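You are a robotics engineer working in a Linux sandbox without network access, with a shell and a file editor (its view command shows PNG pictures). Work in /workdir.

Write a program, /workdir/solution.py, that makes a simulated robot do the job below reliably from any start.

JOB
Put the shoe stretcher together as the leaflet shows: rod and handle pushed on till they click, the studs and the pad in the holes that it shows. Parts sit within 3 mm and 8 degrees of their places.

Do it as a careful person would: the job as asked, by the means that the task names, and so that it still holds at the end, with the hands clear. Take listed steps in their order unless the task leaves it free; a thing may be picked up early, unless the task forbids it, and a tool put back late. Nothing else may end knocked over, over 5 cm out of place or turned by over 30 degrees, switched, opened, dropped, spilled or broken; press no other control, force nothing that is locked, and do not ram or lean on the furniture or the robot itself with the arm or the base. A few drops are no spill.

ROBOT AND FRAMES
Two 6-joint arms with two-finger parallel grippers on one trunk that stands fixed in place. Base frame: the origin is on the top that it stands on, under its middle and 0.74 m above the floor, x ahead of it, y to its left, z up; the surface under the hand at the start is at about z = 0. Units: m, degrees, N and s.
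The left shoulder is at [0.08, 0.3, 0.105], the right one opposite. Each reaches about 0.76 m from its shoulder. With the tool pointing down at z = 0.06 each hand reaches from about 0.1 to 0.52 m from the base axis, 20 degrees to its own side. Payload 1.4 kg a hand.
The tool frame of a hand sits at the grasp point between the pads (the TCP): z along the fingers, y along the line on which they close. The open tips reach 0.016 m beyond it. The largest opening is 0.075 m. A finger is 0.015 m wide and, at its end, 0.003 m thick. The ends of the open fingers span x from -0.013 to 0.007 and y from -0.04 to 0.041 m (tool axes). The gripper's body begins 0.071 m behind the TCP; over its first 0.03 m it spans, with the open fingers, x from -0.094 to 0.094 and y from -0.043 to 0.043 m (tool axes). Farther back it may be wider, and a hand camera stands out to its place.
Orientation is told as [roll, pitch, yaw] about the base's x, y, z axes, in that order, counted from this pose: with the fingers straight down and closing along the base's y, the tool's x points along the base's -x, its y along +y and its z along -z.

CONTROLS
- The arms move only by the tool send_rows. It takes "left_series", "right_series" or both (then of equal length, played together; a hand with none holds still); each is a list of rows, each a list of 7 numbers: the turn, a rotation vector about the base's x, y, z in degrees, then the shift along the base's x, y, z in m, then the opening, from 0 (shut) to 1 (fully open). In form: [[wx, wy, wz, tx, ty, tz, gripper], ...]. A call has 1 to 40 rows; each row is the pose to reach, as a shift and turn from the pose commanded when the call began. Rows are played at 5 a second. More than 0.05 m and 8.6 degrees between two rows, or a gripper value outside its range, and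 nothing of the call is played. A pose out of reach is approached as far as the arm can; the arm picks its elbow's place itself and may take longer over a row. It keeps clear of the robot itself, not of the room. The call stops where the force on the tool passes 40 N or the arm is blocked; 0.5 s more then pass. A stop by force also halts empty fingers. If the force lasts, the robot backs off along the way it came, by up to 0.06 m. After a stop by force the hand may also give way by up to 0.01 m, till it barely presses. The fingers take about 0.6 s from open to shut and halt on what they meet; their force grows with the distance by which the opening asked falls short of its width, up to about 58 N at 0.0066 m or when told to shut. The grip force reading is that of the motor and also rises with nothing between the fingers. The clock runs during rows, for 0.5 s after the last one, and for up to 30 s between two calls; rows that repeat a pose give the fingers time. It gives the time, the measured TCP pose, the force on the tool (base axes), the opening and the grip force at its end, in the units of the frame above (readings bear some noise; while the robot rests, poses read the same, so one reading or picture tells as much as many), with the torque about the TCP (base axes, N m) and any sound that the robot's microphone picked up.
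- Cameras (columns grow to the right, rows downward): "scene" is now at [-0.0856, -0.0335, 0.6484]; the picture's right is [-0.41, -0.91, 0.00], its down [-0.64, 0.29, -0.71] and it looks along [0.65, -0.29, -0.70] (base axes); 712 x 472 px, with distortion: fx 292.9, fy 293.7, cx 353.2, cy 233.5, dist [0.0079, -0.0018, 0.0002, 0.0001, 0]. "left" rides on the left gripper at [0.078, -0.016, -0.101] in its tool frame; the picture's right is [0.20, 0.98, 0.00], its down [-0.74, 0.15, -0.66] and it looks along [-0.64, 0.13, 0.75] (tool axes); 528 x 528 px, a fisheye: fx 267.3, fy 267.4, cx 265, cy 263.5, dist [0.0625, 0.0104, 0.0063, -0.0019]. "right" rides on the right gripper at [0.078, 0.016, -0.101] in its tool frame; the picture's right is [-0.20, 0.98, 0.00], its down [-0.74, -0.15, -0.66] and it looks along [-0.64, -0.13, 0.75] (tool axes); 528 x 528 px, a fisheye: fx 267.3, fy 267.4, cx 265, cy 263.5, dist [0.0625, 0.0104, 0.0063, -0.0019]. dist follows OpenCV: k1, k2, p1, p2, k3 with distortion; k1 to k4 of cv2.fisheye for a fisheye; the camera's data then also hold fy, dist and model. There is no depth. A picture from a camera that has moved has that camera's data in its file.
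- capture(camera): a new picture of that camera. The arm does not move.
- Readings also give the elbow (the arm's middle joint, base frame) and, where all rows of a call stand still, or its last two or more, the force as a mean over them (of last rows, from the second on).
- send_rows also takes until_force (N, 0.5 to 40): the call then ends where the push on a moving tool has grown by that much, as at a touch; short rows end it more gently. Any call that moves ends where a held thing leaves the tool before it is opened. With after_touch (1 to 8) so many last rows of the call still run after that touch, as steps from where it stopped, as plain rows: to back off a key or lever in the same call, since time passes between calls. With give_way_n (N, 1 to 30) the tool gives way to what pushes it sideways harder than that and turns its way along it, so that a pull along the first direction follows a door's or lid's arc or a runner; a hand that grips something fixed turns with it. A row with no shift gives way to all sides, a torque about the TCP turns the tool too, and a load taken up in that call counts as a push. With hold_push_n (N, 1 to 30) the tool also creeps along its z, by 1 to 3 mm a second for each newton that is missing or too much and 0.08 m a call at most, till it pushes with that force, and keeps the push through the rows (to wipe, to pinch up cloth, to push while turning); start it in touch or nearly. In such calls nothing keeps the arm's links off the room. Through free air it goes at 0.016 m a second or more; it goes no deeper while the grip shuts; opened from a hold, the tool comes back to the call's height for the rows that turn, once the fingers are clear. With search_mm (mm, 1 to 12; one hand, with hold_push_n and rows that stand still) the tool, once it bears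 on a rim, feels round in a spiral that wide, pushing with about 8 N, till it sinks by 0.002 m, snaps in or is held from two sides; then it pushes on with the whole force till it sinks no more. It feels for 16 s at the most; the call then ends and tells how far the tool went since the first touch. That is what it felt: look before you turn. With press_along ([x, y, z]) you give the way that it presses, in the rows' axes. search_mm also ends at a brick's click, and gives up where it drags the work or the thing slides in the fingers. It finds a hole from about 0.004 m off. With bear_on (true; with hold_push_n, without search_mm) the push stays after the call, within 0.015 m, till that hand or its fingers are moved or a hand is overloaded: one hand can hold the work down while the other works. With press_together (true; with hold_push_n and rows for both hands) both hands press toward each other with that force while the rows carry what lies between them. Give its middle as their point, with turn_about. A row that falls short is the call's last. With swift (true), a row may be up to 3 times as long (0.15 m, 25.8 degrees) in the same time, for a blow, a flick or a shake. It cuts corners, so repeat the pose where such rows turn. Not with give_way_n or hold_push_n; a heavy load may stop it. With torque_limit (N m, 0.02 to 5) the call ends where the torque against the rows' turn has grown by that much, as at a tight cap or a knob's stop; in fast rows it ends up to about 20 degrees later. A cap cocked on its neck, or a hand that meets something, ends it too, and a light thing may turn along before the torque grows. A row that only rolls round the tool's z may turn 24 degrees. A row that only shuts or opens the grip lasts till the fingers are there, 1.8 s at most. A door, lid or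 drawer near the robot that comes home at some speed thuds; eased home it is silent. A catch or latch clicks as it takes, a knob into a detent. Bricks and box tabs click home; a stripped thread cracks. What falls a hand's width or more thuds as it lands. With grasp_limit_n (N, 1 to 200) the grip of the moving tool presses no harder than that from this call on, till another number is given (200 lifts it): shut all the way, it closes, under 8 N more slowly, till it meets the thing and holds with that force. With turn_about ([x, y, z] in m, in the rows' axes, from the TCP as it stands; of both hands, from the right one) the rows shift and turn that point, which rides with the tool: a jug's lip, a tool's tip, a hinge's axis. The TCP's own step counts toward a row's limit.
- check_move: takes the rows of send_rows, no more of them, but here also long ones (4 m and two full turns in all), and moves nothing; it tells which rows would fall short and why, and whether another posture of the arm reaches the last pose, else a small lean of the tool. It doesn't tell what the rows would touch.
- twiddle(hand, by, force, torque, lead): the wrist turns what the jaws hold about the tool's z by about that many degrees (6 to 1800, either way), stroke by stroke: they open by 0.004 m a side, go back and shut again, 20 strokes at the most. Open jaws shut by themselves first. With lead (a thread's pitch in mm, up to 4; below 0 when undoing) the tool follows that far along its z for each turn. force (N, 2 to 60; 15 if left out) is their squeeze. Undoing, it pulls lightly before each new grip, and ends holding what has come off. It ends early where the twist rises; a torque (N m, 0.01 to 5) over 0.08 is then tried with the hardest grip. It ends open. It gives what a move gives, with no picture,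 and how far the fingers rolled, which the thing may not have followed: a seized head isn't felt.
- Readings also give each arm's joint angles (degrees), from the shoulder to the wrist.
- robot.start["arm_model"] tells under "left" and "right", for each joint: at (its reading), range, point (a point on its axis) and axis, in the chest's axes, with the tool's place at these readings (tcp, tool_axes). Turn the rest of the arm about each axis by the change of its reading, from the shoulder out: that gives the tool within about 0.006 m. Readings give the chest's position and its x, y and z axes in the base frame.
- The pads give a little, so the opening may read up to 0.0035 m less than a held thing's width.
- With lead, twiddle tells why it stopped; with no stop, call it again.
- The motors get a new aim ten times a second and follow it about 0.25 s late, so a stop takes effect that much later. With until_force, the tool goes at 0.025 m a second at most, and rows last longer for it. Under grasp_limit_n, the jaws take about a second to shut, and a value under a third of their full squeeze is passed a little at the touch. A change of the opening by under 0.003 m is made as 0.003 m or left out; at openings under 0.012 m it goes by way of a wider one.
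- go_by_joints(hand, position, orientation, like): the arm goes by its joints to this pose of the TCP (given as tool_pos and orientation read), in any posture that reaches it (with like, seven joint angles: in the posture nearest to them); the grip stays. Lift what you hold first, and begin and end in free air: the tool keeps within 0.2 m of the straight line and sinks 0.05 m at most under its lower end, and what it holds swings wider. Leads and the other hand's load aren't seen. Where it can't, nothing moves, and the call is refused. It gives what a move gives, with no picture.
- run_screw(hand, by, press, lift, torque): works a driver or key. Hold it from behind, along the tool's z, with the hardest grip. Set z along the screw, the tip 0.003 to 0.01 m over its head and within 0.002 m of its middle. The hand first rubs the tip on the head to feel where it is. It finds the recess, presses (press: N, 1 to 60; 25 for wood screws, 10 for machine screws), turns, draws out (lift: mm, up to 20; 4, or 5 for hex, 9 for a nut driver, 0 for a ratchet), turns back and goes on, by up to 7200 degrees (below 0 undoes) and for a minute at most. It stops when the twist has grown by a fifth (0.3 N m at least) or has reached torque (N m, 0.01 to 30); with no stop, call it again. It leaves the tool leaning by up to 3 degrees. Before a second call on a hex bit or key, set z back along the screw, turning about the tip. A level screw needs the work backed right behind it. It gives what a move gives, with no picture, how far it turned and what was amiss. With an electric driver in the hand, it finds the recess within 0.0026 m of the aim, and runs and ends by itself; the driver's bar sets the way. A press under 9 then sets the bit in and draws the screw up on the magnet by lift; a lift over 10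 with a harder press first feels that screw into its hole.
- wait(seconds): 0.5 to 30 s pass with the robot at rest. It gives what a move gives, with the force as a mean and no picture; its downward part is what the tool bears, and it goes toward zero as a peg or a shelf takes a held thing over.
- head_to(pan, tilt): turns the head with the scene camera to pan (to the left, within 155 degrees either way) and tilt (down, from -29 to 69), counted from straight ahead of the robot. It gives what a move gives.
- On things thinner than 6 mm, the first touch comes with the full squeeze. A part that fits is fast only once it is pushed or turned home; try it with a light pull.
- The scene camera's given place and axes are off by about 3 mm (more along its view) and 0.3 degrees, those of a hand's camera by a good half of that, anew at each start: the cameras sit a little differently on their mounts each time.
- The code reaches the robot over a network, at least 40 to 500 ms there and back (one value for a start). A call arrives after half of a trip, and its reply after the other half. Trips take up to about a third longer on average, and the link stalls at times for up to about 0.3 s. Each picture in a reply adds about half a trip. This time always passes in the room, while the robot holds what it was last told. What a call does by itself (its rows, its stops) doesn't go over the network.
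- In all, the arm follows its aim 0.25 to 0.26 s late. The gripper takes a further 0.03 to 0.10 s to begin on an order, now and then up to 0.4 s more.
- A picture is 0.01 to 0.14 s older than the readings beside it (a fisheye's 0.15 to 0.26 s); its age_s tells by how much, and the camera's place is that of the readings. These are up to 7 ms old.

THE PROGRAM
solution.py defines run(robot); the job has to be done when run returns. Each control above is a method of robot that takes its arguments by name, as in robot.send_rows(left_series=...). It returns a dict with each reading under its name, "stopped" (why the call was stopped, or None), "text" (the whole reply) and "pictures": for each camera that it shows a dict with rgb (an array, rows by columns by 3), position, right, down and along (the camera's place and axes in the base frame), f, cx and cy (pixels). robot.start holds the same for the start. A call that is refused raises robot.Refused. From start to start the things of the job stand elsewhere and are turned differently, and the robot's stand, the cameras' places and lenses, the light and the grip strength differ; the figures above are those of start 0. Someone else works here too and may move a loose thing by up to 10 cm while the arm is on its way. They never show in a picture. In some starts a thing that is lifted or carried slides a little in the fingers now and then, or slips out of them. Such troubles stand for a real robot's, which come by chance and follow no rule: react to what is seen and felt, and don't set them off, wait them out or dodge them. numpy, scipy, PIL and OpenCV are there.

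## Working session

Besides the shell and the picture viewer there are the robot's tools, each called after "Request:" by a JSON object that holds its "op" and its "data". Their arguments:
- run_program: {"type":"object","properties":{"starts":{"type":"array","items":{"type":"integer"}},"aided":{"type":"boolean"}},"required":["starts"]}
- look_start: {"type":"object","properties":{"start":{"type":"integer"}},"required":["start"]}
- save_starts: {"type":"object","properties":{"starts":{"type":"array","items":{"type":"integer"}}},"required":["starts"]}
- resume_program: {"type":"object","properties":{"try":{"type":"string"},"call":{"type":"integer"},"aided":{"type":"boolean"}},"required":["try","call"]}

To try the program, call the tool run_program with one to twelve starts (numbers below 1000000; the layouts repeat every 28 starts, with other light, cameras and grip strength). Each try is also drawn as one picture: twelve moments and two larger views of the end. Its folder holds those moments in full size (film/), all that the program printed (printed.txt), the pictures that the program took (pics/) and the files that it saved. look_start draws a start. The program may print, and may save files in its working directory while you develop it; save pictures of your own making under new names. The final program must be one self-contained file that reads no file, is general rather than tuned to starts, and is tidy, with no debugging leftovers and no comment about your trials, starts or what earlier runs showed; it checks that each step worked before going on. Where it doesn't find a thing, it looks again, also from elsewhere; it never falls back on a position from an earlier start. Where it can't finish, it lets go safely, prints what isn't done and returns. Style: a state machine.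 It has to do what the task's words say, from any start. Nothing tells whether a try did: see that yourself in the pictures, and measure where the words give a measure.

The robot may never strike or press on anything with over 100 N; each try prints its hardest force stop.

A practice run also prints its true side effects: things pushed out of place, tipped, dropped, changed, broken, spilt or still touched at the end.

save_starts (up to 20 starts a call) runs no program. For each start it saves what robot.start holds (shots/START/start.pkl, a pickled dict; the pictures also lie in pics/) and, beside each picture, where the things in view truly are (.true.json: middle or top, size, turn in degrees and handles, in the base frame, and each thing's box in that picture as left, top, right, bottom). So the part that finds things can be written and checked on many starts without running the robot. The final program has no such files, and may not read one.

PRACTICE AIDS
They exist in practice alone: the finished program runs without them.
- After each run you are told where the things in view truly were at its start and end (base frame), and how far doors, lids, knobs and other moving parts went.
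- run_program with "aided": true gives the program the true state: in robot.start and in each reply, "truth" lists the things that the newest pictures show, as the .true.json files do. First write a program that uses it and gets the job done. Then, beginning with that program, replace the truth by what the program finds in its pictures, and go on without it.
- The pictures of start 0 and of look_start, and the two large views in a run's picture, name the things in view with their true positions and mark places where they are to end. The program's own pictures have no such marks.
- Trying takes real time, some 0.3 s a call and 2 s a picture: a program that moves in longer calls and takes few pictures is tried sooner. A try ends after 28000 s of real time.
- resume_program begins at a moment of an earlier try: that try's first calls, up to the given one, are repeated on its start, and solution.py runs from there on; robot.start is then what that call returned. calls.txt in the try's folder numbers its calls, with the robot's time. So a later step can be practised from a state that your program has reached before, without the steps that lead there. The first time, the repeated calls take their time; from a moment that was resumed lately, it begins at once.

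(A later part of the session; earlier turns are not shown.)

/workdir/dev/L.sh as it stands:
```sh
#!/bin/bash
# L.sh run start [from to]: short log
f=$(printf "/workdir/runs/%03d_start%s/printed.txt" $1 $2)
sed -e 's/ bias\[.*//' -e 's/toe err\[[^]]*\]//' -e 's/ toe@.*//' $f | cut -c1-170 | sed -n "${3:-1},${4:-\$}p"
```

```bash
cd /workdir && cat src/e_plan.py
```

```text
# ---------------------------------------------------------------- planning

HOVER = 0.06  # the hand comes straight along its fingers from this far off
LIFT = 0.025
SHORT = 4 * MM  # the fingers need room beside a stud until it is this near its seat
FORK_OPENING = 0.056
LEAST_GAP = 0.5 * MM
CAMERA_ROOM = 0.012  # a part that slips in the fingers takes the camera far off its planned way
LEAST_BERTH, BERTH = 0.006, 0.025  # the robot lets its arms' aims come so near to each other; and a comfortable gap
REGRIP_COST = 3.0
SQUEEZE = 24
RACK_WAY, HOOK_PLAY = 0.03, 8 * MM
HAND_CORNERS = box((0.09, -0.09), (-0.03, 0.03), (-0.07,))
STAGES = [(0.13, 0.03), (0.13, 0.1), (0.19, 0.02), (0.19, 0.07), (0.25, 0.05), (0.19, 0.115), (0.07, 0.11), (0.0, 0.11)]


def backed_off(tool, distance):
    return tool @ shift(0, 0, -distance)


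def raised(tool, height):
    return shift(0, 0, height) @ tool


def awkwardness(world, side, tools):
    """The cost of tool poses: for a leaning hand, joints near their limits and a stretched elbow."""
    room = joint_room(world.rough_joints(side, tools))
    cost = (np.maximum(1 - room / (12 * DEG), 0) ** 2).sum(-1) + 2 * np.maximum(1 - room[..., 2] / (45 * DEG), 0)
    cost += (np.arccos(np.clip(-tools[..., 2, 2], -1, 1)) / (55 * DEG)) ** 2 + (tools[..., 2, 1] / 0.5) ** 2
    lowest = tools[..., 2, 3] + (tools[..., 2, :3] @ HAND_CORNERS.T).min(-1)
    return np.where((room.min(-1) > JOINT_MARGIN) & (lowest > -0.01), cost, np.inf)


def tightness(obstacles, tools, opening, room=4 * MM):
    """The cost of the least gaps that the hand, and above all its camera, leave in any of the poses."""
    gap = room
    for tool in tools:
        q = obstacles.world.joints_for(obstacles.side, tool)
        gap = obstacles.gap(q, opening, gap) if is_sound(obstacles.side, q) else 0
        if gap < LEAST_GAP:
            return math.inf
    cameras = [(CAMERA_BLOCK, tool @ HAND_CAMERA[obstacles.side]) for tool in tools]
    return 0.5 * (1 - gap / room) + 1.5 * (1 - obstacles.solids_gap(cameras, CAMERA_ROOM) / CAMERA_ROOM)


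def cheapest(costs, extra_cost):
    """The (cost, index) that is least once extra_cost(index), which is slow and never below 0, is added."""
    best = (math.inf, None)
    for index in np.argsort(costs):
        if costs[index] >= best[0]:
            break
        best = min(best, (costs[index] + extra_cost(index), index), key=lambda entry: entry[0])
    return best


def likeness(grip, other):
    """1 for grips from the same direction, fading to 0 for others."""
    return math.exp(-(np.linalg.norm(turn_between(grip.tool, other.tool)) / (20 * DEG)) ** 2)


def holding_lean(world, side, q, push):
    """The fork's lean against a push. The mat's friction takes most of it, which keeps the arms' aims apart."""
    force = 0.35 * push * world.pose("toe")[:3, 0] - np.clip(6 + 0.7 * push, 10, 25) * EZ
    return lean_for(world, side, q, force, carry(world.hand_at(side, q), TIP_LENGTH * EZ))


def plan_fork(world, side):
    """The tool's pose in the toe block's frame at which the fingers stand like a fork before its nose."""
    toe, obstacles = world.pose("toe"), Obstacles(world, side, (*world.load(side), OTHER[side], OTHER[side] + " arm"))
    options = list(itertools.product(np.arange(-65, 66, 5) * DEG, (0, 1)))
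    forks = np.array([shift(-0.139, 0, TIP_HALF_WIDTH * math.sin(abs(pitch)) - 0.020) @ turn(pitch * EY) @ FINGERS_DOWN
                      @ turn(flip * math.pi * EZ) @ shift(0, 0, -TIP_LENGTH) for pitch, flip in options])
    tools = np.stack([toe @ forks, backed_off(toe @ forks, HOVER)], axis=1)
    costs = awkwardness(world, side, tools).max(1) + [((pitch + 45 * DEG) / (22 * DEG)) ** 2 + flip for pitch, flip in options]

    def extra_cost(index):
        q = world.joints_for(side, tools[index, 0])
        return tightness(obstacles, tools[index], MAX_OPENING) + 3 * (not bearable(q, holding_lean(world, side, q, 30)))

    index = cheapest(costs, extra_cost)[1]
    return None if index is None else forks[index]


def plan_view(world, side, point, shunned=()):
    """(cost, joint angles) for a good look at a point, from elsewhere than the `shunned` camera places."""
    outward = heading(point - SHOULDER[side])
    options = list(itertools.product(np.arange(-60, 61, 20) * DEG, np.arange(0, 61, 15) * DEG, (0.12, 0.17, 0.24, 0.32)))
    tools = np.array([backed_off(shift(point) @ turn((outward + yaw) * EZ) @ turn(-pitch * EY) @ FINGERS_DOWN, distance)
                      for yaw, pitch, distance in options])
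    eyes = (tools @ world.hand_camera(side))[:, :3, 3]
    costs = awkwardness(world, side, tools) + [0.3 * yaw ** 2 + 8 * distance for yaw, _, distance in options]
    costs += 3 * np.maximum(0.4 - (eyes - point)[:, 2] / np.linalg.norm(eyes - point, axis=1), 0)
    for place in shunned:
        costs += 3 * (np.linalg.norm(eyes - place, axis=1) < 0.08)
    obstacles = Obstacles(world, side, berth=2)
    blinds = [entry for entry in world.placed_solids() if entry[0] in ("leaflet", OTHER[side], OTHER[side] + " arm")]

    def extra_cost(index):
        q = world.joints_for(side, tools[index])
        free = is_sound(side, q) and obstacles.gap(q, MAX_OPENING, 0.035) >= 0.035
        return 0 if free and not world.hidden(point[None], eyes[index], blinds)[0] else math.inf

    cost, index = cheapest(costs, extra_cost)
    return cost, None if index is None else world.joints_for(side, tools[index])


def room_to_draw(world):
    """How far the board can be slid along its length toward the robot."""
    obstacles = Obstacles(world, "left", [*world.family("board"), "right", "right arm"])
    board = [(SHAPES["board"][1], raised(world.pose("board"), 4 * MM) @ shift(-way, 0, 0)) for way in np.arange(0, 0.1, 0.005)]
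    return 0.005 * max(len(list(itertools.takewhile(lambda entry: obstacles.solids_gap([entry], 3 * MM) >= 3 * MM, board))) - 1, 0)


def plan_hook(world):
    """(side, tool pose in the rack's frame) that has a hand's shut fingers just behind the rod's nearer cradle."""
    rack, obstacles = world.pose("rack"), {side: Obstacles(world, side) for side in SIDES}
    options = [(side, shift(-0.043 + HOOK_PLAY + TIP_HALF_WIDTH, -0.0093, 0.013) @ turn(pitch * EY) @ FINGERS_DOWN
                @ shift(0, 0, -TIP_LENGTH)) for side in SIDES for pitch in np.arange(-10, 21, 10) * DEG]
    tools = [rack @ np.array([tool, shift(-RACK_WAY - HOOK_PLAY, 0, HOVER) @ tool]) for _, tool in options]
    costs = np.array([awkwardness(world, side, ends).max() for (side, _), ends in zip(options, tools)])
    index = cheapest(costs, lambda index: tightness(obstacles[options[index][0]], tools[index], 0))[1]
    return None if index is None else options[index]


def squeezing_force(board, side, squeeze, push):
    return push * board[:3, 0] + squeeze * board[:3, 1] * (1 if side == "right" else -1)


def plan_squeeze(world, distance):
    """For each hand the pose, in the board's frame, at which its shut fingers touch the board's long edge."""
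    board, ways = world.pose("board"), (0, distance / 2, distance)
    options = list(itertools.product(np.arange(-0.26, 0.1, 0.02), np.arange(-40, 41, 10) * DEG))
    poses = {side: np.array([shift(x, sign * (BOARD_WIDTH / 2 + 4 * MM), TIP_HALF_WIDTH * math.sin(abs(pitch)) - 0.0075)
                             @ turn(pitch * EY) @ FINGERS_DOWN @ shift(0, 0, -TIP_LENGTH) for x, pitch in options])
             for side, sign in zip(SIDES, (1, -1))}
    tools = {side: np.stack([board @ shift(way, 0, 0) @ poses[side] for way in ways], axis=1) for side in SIDES}
    costs = sum(awkwardness(world, side, tools[side]).max(1) for side in SIDES) + [3 * abs(x) for x, _ in options]
    obstacles = {side: Obstacles(world, side, ["board", OTHER[side], OTHER[side] + " arm"]) for side in SIDES}

    def extra_cost(index):
        cost = 0
        for side in SIDES:
            ends = tools[side][index]
            cost += tightness(obstacles[side], [raised(tool, height) for tool in ends for height in (0.004, HOVER)], 0)
            for tool in ends:
                q, force = world.joints_for(side, tool), squeezing_force(board, side, SQUEEZE, 10 * np.sign(distance))
                cost += 2 * (not bearable(q, lean_for(world, side, q, force, carry(tool, TIP_LENGTH * EZ))))
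        return cost

    index = cheapest(costs, extra_cost)[1]
    return None if index is None else {side: poses[side][index] for side in SIDES}


class Leg:
    """One carry of a part: the hand, the grip, the twin that is gripped, and where the part goes.

    goal: its pose on the mat in the board's frame or, if it `mounts`, its twin at the seat.
    fork: where the other hand has to stand meanwhile, or None.
    """

    def __init__(self, side, grip, twin, goal, mounts, fork):
        self.side, self.grip, self.twin, self.goal, self.mounts, self.fork = side, grip, twin, goal, mounts, fork


class Table:
    """The costs of holding a part in each of some poses, by each hand and grip.

    They begin as lower bounds; the slow check for room is made only where it matters.
    """

    def __init__(self, world, poses, holds, sweep, extra_cost):
        self.poses, self.holds, self.sweep, self.extra_cost = np.array(poses), holds, sweep, extra_cost
        grips = np.array([grip.tool for _, grip in holds])
        self.costs = np.full((len(poses), len(holds)), np.inf)
        self.checked = np.zeros(self.costs.shape, bool)
        for side in SIDES:
            own = np.array([hand == side for hand, _ in holds])
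            for row, pose in zip(self.costs, self.poses):
                row[own] = np.max([awkwardness(world, side, tools) for tools in sweep(pose @ grips[own])], axis=0)

    def check(self, place, hold):
        """Makes a cost exact; tells whether it was so already."""
        if self.checked[place, hold]:
            return True
        side, grip = self.holds[hold]
        self.costs[place, hold] += self.extra_cost(side, grip, self.sweep(self.poses[place] @ grip.tool))
        self.checked[place, hold] = True
        return False


class Planner:
    """Finds the cheapest way of a part to its seat, with stops on the mat to take it anew if need be.

    held: the (side, grip) that has the part already. failed: the (side, grip) that are to be avoided.
    """

    def __init__(self, world, name, engaged=False, held=None, failed=()):
        self.world, self.name, self.part = world, name, PARTS[name]
        self.forks = {side: plan_fork(world, OTHER[side]) if self.part.on_rod else None for side in SIDES}
        self.obstacles = {side: Obstacles(world, side, (name, OTHER[side], OTHER[side] + " arm"), self.holder_solids(side))
                          for side in SIDES}
        self.seat = world.pose("toe") @ self.part.seat
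        self.holds = list(itertools.product(SIDES, self.part.grips)) + [held] * (held is not None)
        self.efforts = np.array([grip.cost + sum(likeness(grip, other) for hand, other in failed if hand == side)
                                 for side, grip in self.holds])
        self.mount = Table(world, [self.seat @ twin for twin in self.part.twins], self.holds, self.mount_sweep, self.mount_cost)
        self.mount.costs[:, [not grip.mounts or (self.part.on_rod and self.forks[side] is None)
                             for side, grip in self.holds]] = np.inf
        self.pick = self.mount if engaged else self.top_table([world.pose(name) @ twin for twin in self.part.twins], True)
        if held:
            self.pick.costs[:], self.pick.checked[:] = np.inf, True
            self.pick.costs[0, -1] = 0
        self.stage = None

    def holder_solids(self, side):
        if self.forks[side] is None:
            return []
        tool = self.world.pose("toe") @ self.forks[side]
        chain = self.world.true_chain(OTHER[side], self.world.joints_for(OTHER[side], tool))
        return [(solid, tool @ pose) for solid, pose in hand_solids(OTHER[side], FORK_OPENING)] + arm_solids(chain)

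    def top_table(self, poses, given=False):
        """Where the part's pose or the grip is given and can't be chosen, the fingertips may have to touch the mat."""
        def extra_cost(side, grip, tools):
            cost = tightness(self.obstacles[side], tools, grip.opening(0.016))
            if math.isinf(cost) and (given or grip not in self.part.grips):
                height = 3 * MM if given else 6 * MM
                return 2 + tightness(self.obstacles[side], [raised(tool, height) for tool in tools], grip.opening(0.016))
            return cost

        return Table(self.world, poses, self.holds, lambda tool: [tool, raised(tool, LIFT), backed_off(tool, HOVER)], extra_cost)

    def mount_sweep(self, tool):
        axis = self.seat[:3, 0]
        return [shift(axis * SHORT * (not self.part.on_rod)) @ tool, shift(axis * (self.part.entry + 0.012)) @ tool,
                backed_off(tool, 0.04)]

    def mount_cost(self, side, grip, tools):
        """Besides room, a mount needs reach to spare and a posture in which most of the part's push can be given."""
        world, other = self.world, OTHER[side]
        cost = tightness(self.obstacles[side], tools, grip.opening(0.008))
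        if math.isinf(cost):
            return cost
        postures = [world.joints_for(side, tool) for tool in tools]
        q, lean = postures[0], lean_for(world, side, postures[0], -self.seat[:3, 0], self.seat[:3, 3])
        fork = world.joints_for(other, world.pose("toe") @ self.forks[side]) if self.part.on_rod else None

        def can_push(share):
            force = share * self.part.push
            if not (self.part.clicks and bearable(q, force * lean)):
                return bearable(q, force * lean)
            return arms_gap({side: q + force * lean, other: fork + holding_lean(world, other, fork, force)}) > LEAST_BERTH

        share = max(itertools.takewhile(can_push, (0.25, 0.5, 0.7, 0.8, 0.9, 1)), default=0)
        cost += 8 * (1 - share)
        cost += 1.5 * (not is_sound(side, world.joints_for(side, raised(shift(0.01 * self.seat[:3, 0]) @ tools[1], 0.015))))
        if self.part.on_rod:
            cost += 3 * max(BERTH - min(arms_gap({side: q, other: fork}) for q in postures), 0) / 0.01
        return cost if share > 0.5 else math.inf

    def stages(self, rests):
        """The Table of the poses on the mat in which the part has room."""
        poses = [self.world.pose("board") @ shift(*place, 0) @ turn(yaw * DEG * EZ) @ rest
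                 for place in STAGES for yaw in range(0, 360, 15) for rest in rests]
        gaps = [self.obstacles["left"].solids_gap(part_solids(self.name, raised(pose, 7 * MM)), 6 * MM) for pose in poses]
        return self.top_table([pose for pose, gap in zip(poses, gaps) if gap >= 6 * MM])

    def chain(self, stops):
        """The cheapest way with so many stops, by the present costs: (cost, [(table, place, hold), ...])."""
        onward = [self.mount.costs.min(0) + self.efforts]
        for _ in range(stops):
            resting = (self.stage.costs + onward[-1]).min(1, keepdims=True) + REGRIP_COST
            onward.append((self.stage.costs + resting).min(0) + self.efforts)
        totals = self.pick.costs + onward.pop()
        place, hold = np.unravel_index(totals.argmin(), totals.shape)
        entries = [(self.pick, place, hold)]
        while onward:
            leaving = self.stage.costs + onward.pop()
            place = (self.stage.costs[:, hold] + leaving.min(1)).argmin()
            entries += [(self.stage, place, hold), (self.stage, place, leaving[place].argmin())]
            hold = entries[-1][2]
        return totals.min(), entries + [(self.mount, self.mount.costs[:, hold].argmin(), hold)]

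    def first_leg(self):
        """The first Leg of the cheapest way, or None."""
        self.cost, self.entries = math.inf, None
        for stops in range(1 if self.pick is self.mount else 4):
            if self.cost < (stops + 0.5) * REGRIP_COST:
                break
            if stops == 1:
                self.stage = self.stages(self.part.rests[:1 if is_usual(self.name, self.world.pose(self.name)) else None])
            while True:
                cost, entries = self.chain(stops)
                if cost >= self.cost:
                    break
                if all([table.check(place, hold) for table, place, hold in entries]):
                    self.cost, self.entries = cost, entries
        if self.entries is None:
            return None
        (_, twin, hold), (table, place, _) = self.entries[:2]
        mounts = table is self.mount
        goal = self.part.twins[place] if mounts else inverse(self.world.pose("board")) @ table.poses[place]
        side, grip = self.holds[hold]
        return Leg(side, grip, self.part.twins[twin], goal, mounts, self.forks[side] if mounts else None)

    def last_leg(self):
        """The Leg that sets a held part down on the mat with the side up that is up now, or None."""
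        table = self.stages([lying(self.name, shift(-self.world.pose(self.name)[:3, 3]) @ self.world.pose(self.name))])
        while np.isfinite(table.costs[:, -1].min()):
            place = table.costs[:, -1].argmin()
            if table.check(place, -1):
                return Leg(*self.holds[-1], np.eye(4), inverse(self.world.pose("board")) @ table.poses[place], False, None)
        return None
```

```bash
cd /workdir && dev/L.sh 41 64006 150 340 | cut -c1-260 | grep -v 'held thing left'
```

```text
      right c 0.3 g 0.2 [30.  0.  2.] tilt 30 q [ 5 23 96 43 24 46] at [-17.1  29.1] yaw -2
MAKE_ROOM heel [call 146, 594 s, clock 304]
TAKE heel [call 146, 594 s, clock 304]
  look 58 [149] r heel 0.77/74 | heel err[5.4 2.3 -0.5]  miss[-8.6 2.1 -69.4]
  look 59 [151] r heel 0.74/124 | heel err[5.3 2.3 -0.4]  miss[-3.3 -1.2 -41.1]
   followed heel [ 0.1  0.  -1.5  1.   0.7 -0. ]
  look 60 [153] r heel 0.75/138 | heel err[6.3 3.7 -0.3]  miss[2. 1.2 -18.6]
   followed heel [ 0.  -0.   2.9 -1.5 -0.2 -0. ]
  look 61 [155] r heel 0.75/100 | heel err[4.4 1.7 -0.3]  miss[-0.8 -0.1 1.7]
  look 62 [157] r heel 0.69/93 | heel err[4.6 2. -0.3]  miss[-1. 1.1 -1.3]
  look 63 [160] r heel 0.73/102 | heel err[4.9 2.6 -0.1] 
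   closed 59.8 for 52.0
PLAN heel [call 160, 624 s, clock 330]
   plan cost 5.0
      right c 0.0 g 0.0 [24.  0. 12.] tilt 55 q [-18  59  40  34 -29 -27] at [279.3  90.4] yaw 171
      right c 1.2 g 0.0 [24.  0. 12.] tilt 55 q [ 3 47 64 58 54 71] at [122.9   3.7] yaw 75
      right c 0.3 g 0.2 [30.  0.  2.] tilt 30 q [-14  43  66  50 -19 -41] at [122.9   3.7] yaw 75
      right c 0.3 g 0.2 [30.  0.  2.] tilt 30 q [ 4 23 96 43 24 46] at [-17.2  29.1] yaw -2
MAKE_ROOM heel [call 160, 624 s, clock 330]
PUT_DOWN heel [call 160, 624 s, clock 330]
  look 64 [163] r heel 0.73/103 | heel err[7. 0.3 -0. ] 
  look 65 [165] r rack 0.69/31 heel 0.77/104 | heel err[7.2 0.6 0.1] 
  look 66 [169] r heel 0.62/77 | heel err[6.4 -0.5 0.6]  miss[5. -3.2 -58.5]
CHOOSE heel [call 169, 658 s, clock 351]
PLAN heel [call 169, 658 s, clock 351]
   plan cost 0.8
      right c 0.3 g 0.2 [30.  0.  2.] tilt 31 q [-14  42  68  48 -20 -41] at [122.7   6.3] yaw 75
      right c 0.3 g 0.2 [30.  0.  2.] tilt 30 q [ 5 23 96 43 25 47] at [-17.3  28.8] yaw -3
MAKE_ROOM heel [call 169, 658 s, clock 351]
  look 67 [174] l heel 0.64/39 | heel err[5.3 0.2 0.8]  miss[247.4 75.6 -363.7]
  look 68 [176] l heel 0.60/25 handle 0.54/13 | heel err[5.1 0.3 0.8]  miss[248.5 74.3 -363.1]
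  look 69 [178] l heel 0.60/20 | heel err[5.1 0.3 0.7]  miss[250. 73.9 -362.2]
  look 70 [180] l toe 0.67/125 heel 1.00/16 handle 0.56/16 | heel err[5.2 0.4 0.7]  miss[250.5 74.4 -361.8]
  look 71 [183] l toe 0.72/119 heel 0.81/16 | heel err[5.3 0.4 0.7]  miss[251. 74.6 -361.4]
TAKE heel [call 183, 692 s, clock 388]
  look 72 [186] r heel 0.97/94 | heel err[4.9 0.7 0.7]  miss[7.3 -2.8 -59.2]
  look 73 [188] r heel 0.93/106 | heel err[4.9 0.8 0.7]  miss[4.4 -2.2 -29.1]
  look 74 [190] r heel 0.95/118 | heel err[5. 0.8 0.7]  miss[1.5 -0.4 -17.1]
  look 75 [192] r heel 0.87/131 | heel err[5.1 0.8 0.7]  miss[0.1 0.2 0.4]
  look 76 [195] r heel 0.89/118 | heel err[5.4 1. 0.8] 
   closed 51.2 for 52.0
MAKE_ROOM heel [call 195, 717 s, clock 411]
LINE_UP heel [call 195, 717 s, clock 411]
RECOVER heel [call 196, 722 s, clock 415]
CHOOSE heel [call 198, 724 s, clock 418]
FIND heel [call 198, 724 s, clock 418]
  look 77 [199] s board 0.52/113 LOST['heel'] | heel err[-81.9 -66.3 161.3] 
  look 78 [201] r heel 0.00/89 LOST['heel'] | heel err[-82.1 -66.1 161.4] 
  search heel False err[-82.1 -66.1 161.4] 79 [201] r heel 0.00/89 LOST['heel'] | heel err[-82.1 -66.1 161.4] 
  look 80 [203] r LOST['heel'] | heel err[-82.1 -66.1 161.4] 
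  search heel False err[-82.1 -66.1 161.4] 81 [203] r LOST['heel'] | heel err[-82.1 -66.1 161.4] 
  look 82 [205] r LOST['heel'] | heel err[-82.1 -66.2 161.4] 
  search heel False err[-82.1 -66.2 161.4] 83 [205] r LOST['heel'] | heel err[-82.1 -66.2 161.4] 
  look 84 [207] r heel 0.00/25 LOST['heel'] | heel err[-82.1 -66.1 161.4] 
  search heel False err[-82.1 -66.1 161.4] 85 [207] r heel 0.00/25 LOST['heel'] | heel err[-82.1 -66.1 161.4] 
  look 86 [209] r heel 0.00/45 LOST['heel'] | heel err[-82.1 -65.9 161.4] 
  search heel False err[-82.1 -65.9 161.4] 87 [209] r heel 0.00/45 LOST['heel'] | heel err[-82.1 -65.9 161.4] 
  look 88 [211] r LOST['heel'] | heel err[-82.1 -65.9 161.3] 
  search heel False err[-82.1 -65.9 161.3] 89 [211] r LOST['heel'] | heel err[-82.1 -65.9 161.3] 
  look 90 [213] r heel 0.00/73 LOST['heel'] | heel err[-82.1 -65.8 161.3] 
  search heel True err[12.1 7.3 -3. ] 91 [213] r heel 0.00/73 | heel err[12.1 7.3 -3. ] 
CHOOSE heel [call 213, 820 s, clock 474]
PLAN heel [call 213, 820 s, clock 474]
   plan cost inf
DRAW_BOARD heel [call 213, 849 s, clock 474]
   followed heel [-0.1  0.  17.3 14.5 -3.2  0.1]
  look 92 [218] l rack 0.65/26 heel 0.65/49 handle 0.50/10 | heel err[23.8 -3. -2.9] 
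  look 93 [220] l rack 0.47/15 toe 0.58/66 heel 0.59/44 rod 0.36/14 handle 0.71/17 | heel err[26.6 -3.6 -3. ] 
  look 94 [224] r heel 0.52/56 | heel err[-0.7 2. -1.9] 
  look 95 [226] r heel 0.56/55 | heel err[-2. 2.4 -1.6] 
   tips z 0.0094 0.0083   exert l 25deg [ -1.8 -19.3   0.3] F [-0.7 22.8 -0.6] r 23deg [ 0.1 11.9  2.9] F [  6.  -22.4  -5.4]
   tips z 0.0097 0.008   exert l 25deg [-1.3  0.4  0.3] F [ 7.3 22.6  0.1] r 22deg [-1.2  0.1 -0.2] F [  5.8 -19.5  -3.1]
   tips z 0.0091 0.0076   exert l 25deg [-3.   0.2 -0.5] F [ 2.2 22.5 -1.3] r 21deg [-3.8  0.1 -0.4] F [  6. -17.  -3.]
   tips z 0.0087 0.0075   exert l 25deg [-5.   0.7 -0.4] F [ 8.7 23.3  0.8] r 22deg [-5.5  0.2 -0. ] F [  3.5 -19.2  -1.6]
   tips z 0.0083 0.0079   exert l 25deg [-3.7  0.1 -0.4] F [ 8.3 21.9  1.6] r 22deg [-3.8  0.1  0.4] F [  6.5 -21.3  -3.8]
   tips z 0.0073 0.0074   exert l 25deg [-5.8  0.3 -0.9] F [ 7.7 23.8  0.8] r 22deg [-5.9  0.3 -0.4] F [  5.4 -21.2  -0.4]
   tips z 0.0071 0.0074   exert l 25deg [-5.5  0.8 -0.1] F [ 8.  23.   1.3] r 22deg [-5.9  0.4  0.1] F [  6.3 -21.5  -1.1]
   tips z 0.0072 0.0074   exert l 25deg [-4.9  0.   0. ] F [ 9.9 22.9  0.9] r 22deg [-5.4  0.6 -0.1] F [  6.3 -19.6  -1.5]
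   tips z 0.007 0.0072   exert l 25deg [-5.9  0.2 -0.1] F [ 8.8 22.8  0.5] r 23deg [-5.9 -0.3 -0.1] F [  6.  -21.8   0.7]
   tips z 0.007 0.0073   exert l 25deg [-4.8  0.1 -0.1] F [ 9.2 22.8  1.3] r 24deg [-4.9 -0.   0.1] F [  6.3 -20.2  -1.9]
   tips z 0.007 0.0073   exert l 25deg [-4.9  0.3 -0. ] F [ 9.8 22.9  1.5] r 25deg [-5.8  0.1 -0.1] F [  5.9 -21.4  -0.9]
   tips z 0.0068 0.0073   exert l 25deg [-4.4  0.3 -0.2] F [ 8.1 22.5  0.5] r 26deg [-4.6  0.2 -0.1] F [  5.1 -19.3   0.5]
   tips z 0.0064 0.0071   exert l 25deg [-4.4  0.  -0.4] F [ 7.7 22.2 -0.2] r 27deg [-4.5  0.1 -0.3] F [  6.8 -22.   -0.2]
   tips z 0.0066 0.0071   exert l 25deg [-4.  -0.   0.2] F [11.6 24.   0.5] r 28deg [-4.  -0.2  0. ] F [  4.9 -23.2  -0.7]
   tips z 0.0065 0.007   exert l 25deg [-4.2  0.4 -0.1] F [ 9.4 21.6  0.6] r 29deg [-4.4 -0.1 -0. ] F [  5.1 -23.4  -1.4]
   tips z 0.0066 0.0068   exert l 25deg [-4.5 -0.   0. ] F [10.  21.9  0.4] r 29deg [-4.1 -0.1 -0.2] F [  5.  -22.7  -0.2]
   tips z 0.0064 0.0071   exert l 25deg [-4.   0.1 -0.2] F [ 9.2 23.3  0.5] r 30deg [-4.2 -0.2  0.3] F [  6.3 -23.4  -1.7]
   tips z 0.0062 0.0069   exert l 25deg [-4.5  0.1 -0.2] F [ 9.  22.   0.2] r 31deg [-4.5 -0.  -0.2] F [  6.4 -24.3  -2.5]
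   tips z 0.0063 0.0066   exert l 25deg [-5.3  0.1  0.1] F [ 8.7 23.5  1.4] r 31deg [-5.1 -0.1 -0.3] F [  5.4 -24.4  -2. ]
   [247] send_rows !! stopped in row 3 (right hand): the arm was blocked (hand on something outside); the commanded pose is now the measured one
  TROUBLE stopped in row 3 (right hand): the arm was blocked (hand on something outside); the commanded pose is now the measured one
   drawn 83 [([0.392, -0.261, 0.005], -47.0)] [ 397.  -264.5]
RECOVER heel [call 247, 989 s, clock 565]
   [251] send_rows !! right hand out of reach, approached as far as the arm can: row 3 (row 3: the arm would meet the robot's body; short by 0.012 m and 0.0 degrees)
CHOOSE heel [call 251, 1002 s, clock 571]
PLAN heel [call 251, 1002 s, clock 571]
   plan cost 18.6
      right c 2.3 g 1.7 [27.2  0.  11. ] tilt 50 q [-19  40  81  23 -36 -39] at [267.5  40.6] yaw 167
      right c 1.0 g 1.7 [27.2  0.  11. ] tilt 40 q [-21  45  76  65 -39  80] at [105.9  17.2] yaw 30
      right c 0.9 g 3.0 [24.  0. 12.] tilt 36 q [ 15  46  70  65  37 -56] at [105.9  17.2] yaw 30
      right c 2.8 g 3.0 [24.  0. 12.] tilt 60 q [ 12  20 113   9  51  41] at [122.9  56.3] yaw -75
      right c 0.6 g 0.2 [30.  0.  2.] tilt 0 q [ -9  37  73  71   1 109] at [122.9  56.3] yaw -75
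      right c 0.0 g 0.2 [30.  0.  2.] tilt 0 q [ 3 29 86 66  1 49] at [-17.8  29.2] yaw -2
MAKE_ROOM heel [call 251, 1005 s, clock 571]
TAKE heel [call 253, 1014 s, clock 583]
  look 96 [257] r board 0.48/88 heel 0.38/79 rod 0.00/12 LOST['heel'] | heel err[9.1 11.5 -1.6]  miss[3.9 11.6 -59.4]
  TROUBLE the heel is not where it was
   closed 72.2 for 54.5
RECOVER heel [call 257, 1031 s, clock 592]
CHOOSE heel [call 258, 1033 s, clock 597]
FIND heel [call 258, 1033 s, clock 597]
  BADlook 97 [259] s LOST['heel'] | heel err[9.1 11.5 -1.6] 
  look 98 [261] r board 0.15/123 heel 0.36/52 LOST['heel'] | heel err[9.5 11.8 -1.6] 
  search heel False err[9.5 11.8 -1.6] 99 [261] r board 0.15/123 heel 0.36/52 LOST['heel'] | heel err[9.5 11.8 -1.6] 
  look 100 [263] r board 0.35/100 heel 0.51/75 LOST['heel'] | heel err[9.8 11.4 -1.6] 
  search heel True err[4.4 5.3 0.6] 101 [263] r board 0.35/100 heel 0.51/75 | heel err[4.4 5.3 0.6] 
CHOOSE heel [call 263, 1063 s, clock 611]
PLAN heel [call 263, 1063 s, clock 611]
   plan cost 21.9
      right c 1.2 g 1.7 [27.2  0.  11. ] tilt 40 q [-16  50  57  45 -28 -44] at [257.8  39.8] yaw 176
      right c 0.5 g 1.7 [27.2  0.  11. ] tilt 40 q [-12  41  70  59 -38 -77] at [153.1  44.5] yaw -150
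      right c 1.6 g 4.2 [24.  0. 12.] tilt 28 q [ 11  52  56  67  30 -56] at [153.1  44.5] yaw -150
      right c 0.7 g 4.2 [24.  0. 12.] tilt 28 q [   8   25  103   28   16 -106] at [136.1  56.6] yaw -105
      right c 0.8 g 0.5 [27.2  0.  11. ] tilt 50 q [10 39 78 53 50 71] at [136.1  56.6] yaw -105
      right c 0.6 g 0.5 [27.2  0.  11. ] tilt 40 q [  14   39   85   49   41 -104] at [122.9   3.7] yaw 75
      right c 0.1 g 0.0 [20.  0.  2.] tilt 20 q [ -5  37  73  52  -7 -28] at [122.9   3.7] yaw 75
      right c 0.1 g 0.0 [20.  0.  2.] tilt 20 q [13 29 86 60 20 65] at [-18.5  29. ] yaw -2
MAKE_ROOM heel [call 263, 1077 s, clock 611]
TAKE heel [call 263, 1077 s, clock 611]
  look 102 [266] r board 0.22/139 heel 0.63/68 rod 0.00/10 | heel err[3.9 5.8 0.7]  miss[-3.9 -0.6 -53.8]
   followed heel [ 0.1  0.2 -0.4  0.6 -0.9 -0. ]
  look 103 [268] r board 0.54/114 heel 0.67/82 | heel err[4.6 4.3 1. ]  miss[-4.6 5.6 -19.5]
   followed heel [ 0.1  0.4 -1.6  2.1 -1.7  0.3]
  look 104 [270] r board 0.40/139 heel 0.80/75 | heel err[3.6 4.2 1.3]  miss[-8.4 -8.3 -14.4]
   followed handle [ 0.  -0.   0.9 -1.5 -0.4  0. ]
  look 105 [272] r board 0.48/118 heel 0.65/92 | heel err[1.4 2.5 1.2]  miss[-11.8 -10. 0.8]
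  look 106 [274] r board 0.47/118 heel 0.70/92 | heel err[0.8 3.2 1.1]  miss[-12.5 -9.7 1. ]
  look 107 [276] r board 0.48/118 heel 0.70/94 | heel err[0.4 2.4 1.1]  miss[-11.8 -9.6 1.5]
  look 108 [278] r board 0.47/118 heel 0.64/97 | heel err[-0.2 3. 1. ]  miss[-9.7 -9.4 4.4]
   followed heel [-0.1  0.1 -5.5  1.9 -2.2 -0. ]
  look 109 [280] r board 0.48/118 heel 0.90/96 | heel err[1.5 2.7 0.9]  miss[-11.3 -7.1 2.8]
  TROUBLE the right hand doesn't get to the heel
   closed 72.2 for 54.5
RECOVER heel [call 280, 1143 s, clock 674]
CHOOSE heel [call 281, 1146 s, clock 679]
PLAN heel [call 281, 1146 s, clock 679]
   plan cost 22.7
      right c 0.8 g 1.7 [27.2  0.  11. ] tilt 40 q [-16  49  59  41 -23 -35] at [263.2  35.7] yaw 168
      right c 0.5 g 1.7 [27.2  0.  11. ] tilt 40 q [-12  41  70  58 -37 -77] at [153.1  44.5] yaw -150
      right c 1.8 g 4.2 [24.  0. 12.] tilt 28 q [ 11  52  55  68  30 -56] at [153.1  44.5] yaw -150
      right c 0.7 g 4.2 [24.  0. 12.] tilt 28 q [   8   25  102   28   16 -106] at [136.1  56.6] yaw -105
      right c 0.8 g 0.5 [27.2  0.  11. ] tilt 50 q [10 39 77 55 50 72] at [136.1  56.6] yaw -105
      right c 0.6 g 0.5 [27.2  0.  11. ] tilt 40 q [  14   40   84   50   41 -104] at [122.9   3.7] yaw 75
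      right c 0.1 g 0.0 [20.  0.  2.] tilt 20 q [ -5  37  73  52  -6 -28] at [122.9   3.7] yaw 75
      right c 0.1 g 0.0 [20.  0.  2.] tilt 20 q [13 29 85 61 20 65] at [-18.5  29. ] yaw -2
MAKE_ROOM heel [call 281, 1161 s, clock 679]
TAKE heel [call 281, 1161 s, clock 679]
   followed heel [-0.   0.   2.   2.6  0.   0. ]
  look 110 [284] r board 0.35/141 heel 0.68/63 | heel err[0.8 4. 0.9]  miss[-9.2 -3.6 -51. ]
  look 111 [286] r board 0.45/143 heel 0.71/59 | heel err[0.6 3.7 0.9]  miss[-10.4 -8.7 -32.8]
  look 112 [288] r board 0.57/114 heel 0.71/66 | heel err[0.8 3.4 0.9]  miss[-11.1 -9. -14.5]
  look 113 [290] r board 0.55/117 heel 0.74/90 | heel err[0.3 4. 0.9]  miss[-11.8 -8.7 0.9]
   followed handle [-0.  -0.   0.5 -0.3 -0.   0. ]
  look 114 [292] r board 0.54/117 heel 0.82/96 | heel err[0.4 3.8 0.9]  miss[-12.9 -9.2 2.3]
  look 115 [294] r board 0.53/117 heel 0.82/91 | heel err[0.1 3. 0.9]  miss[-13.7 -9.5 1.1]
  look 116 [296] r board 0.55/117 heel 0.87/90 | heel err[0.2 3. 0.8]  miss[-10.5 -8.3 3.1]
  look 117 [298] r board 0.53/118 heel 0.88/82 | heel err[0.2 3. 0.8]  miss[-14.5 -9.4 0.2]
  TROUBLE the right hand doesn't get to the heel
   closed 72.2 for 54.5
RECOVER heel [call 298, 1217 s, clock 732]
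DEV STOP
```

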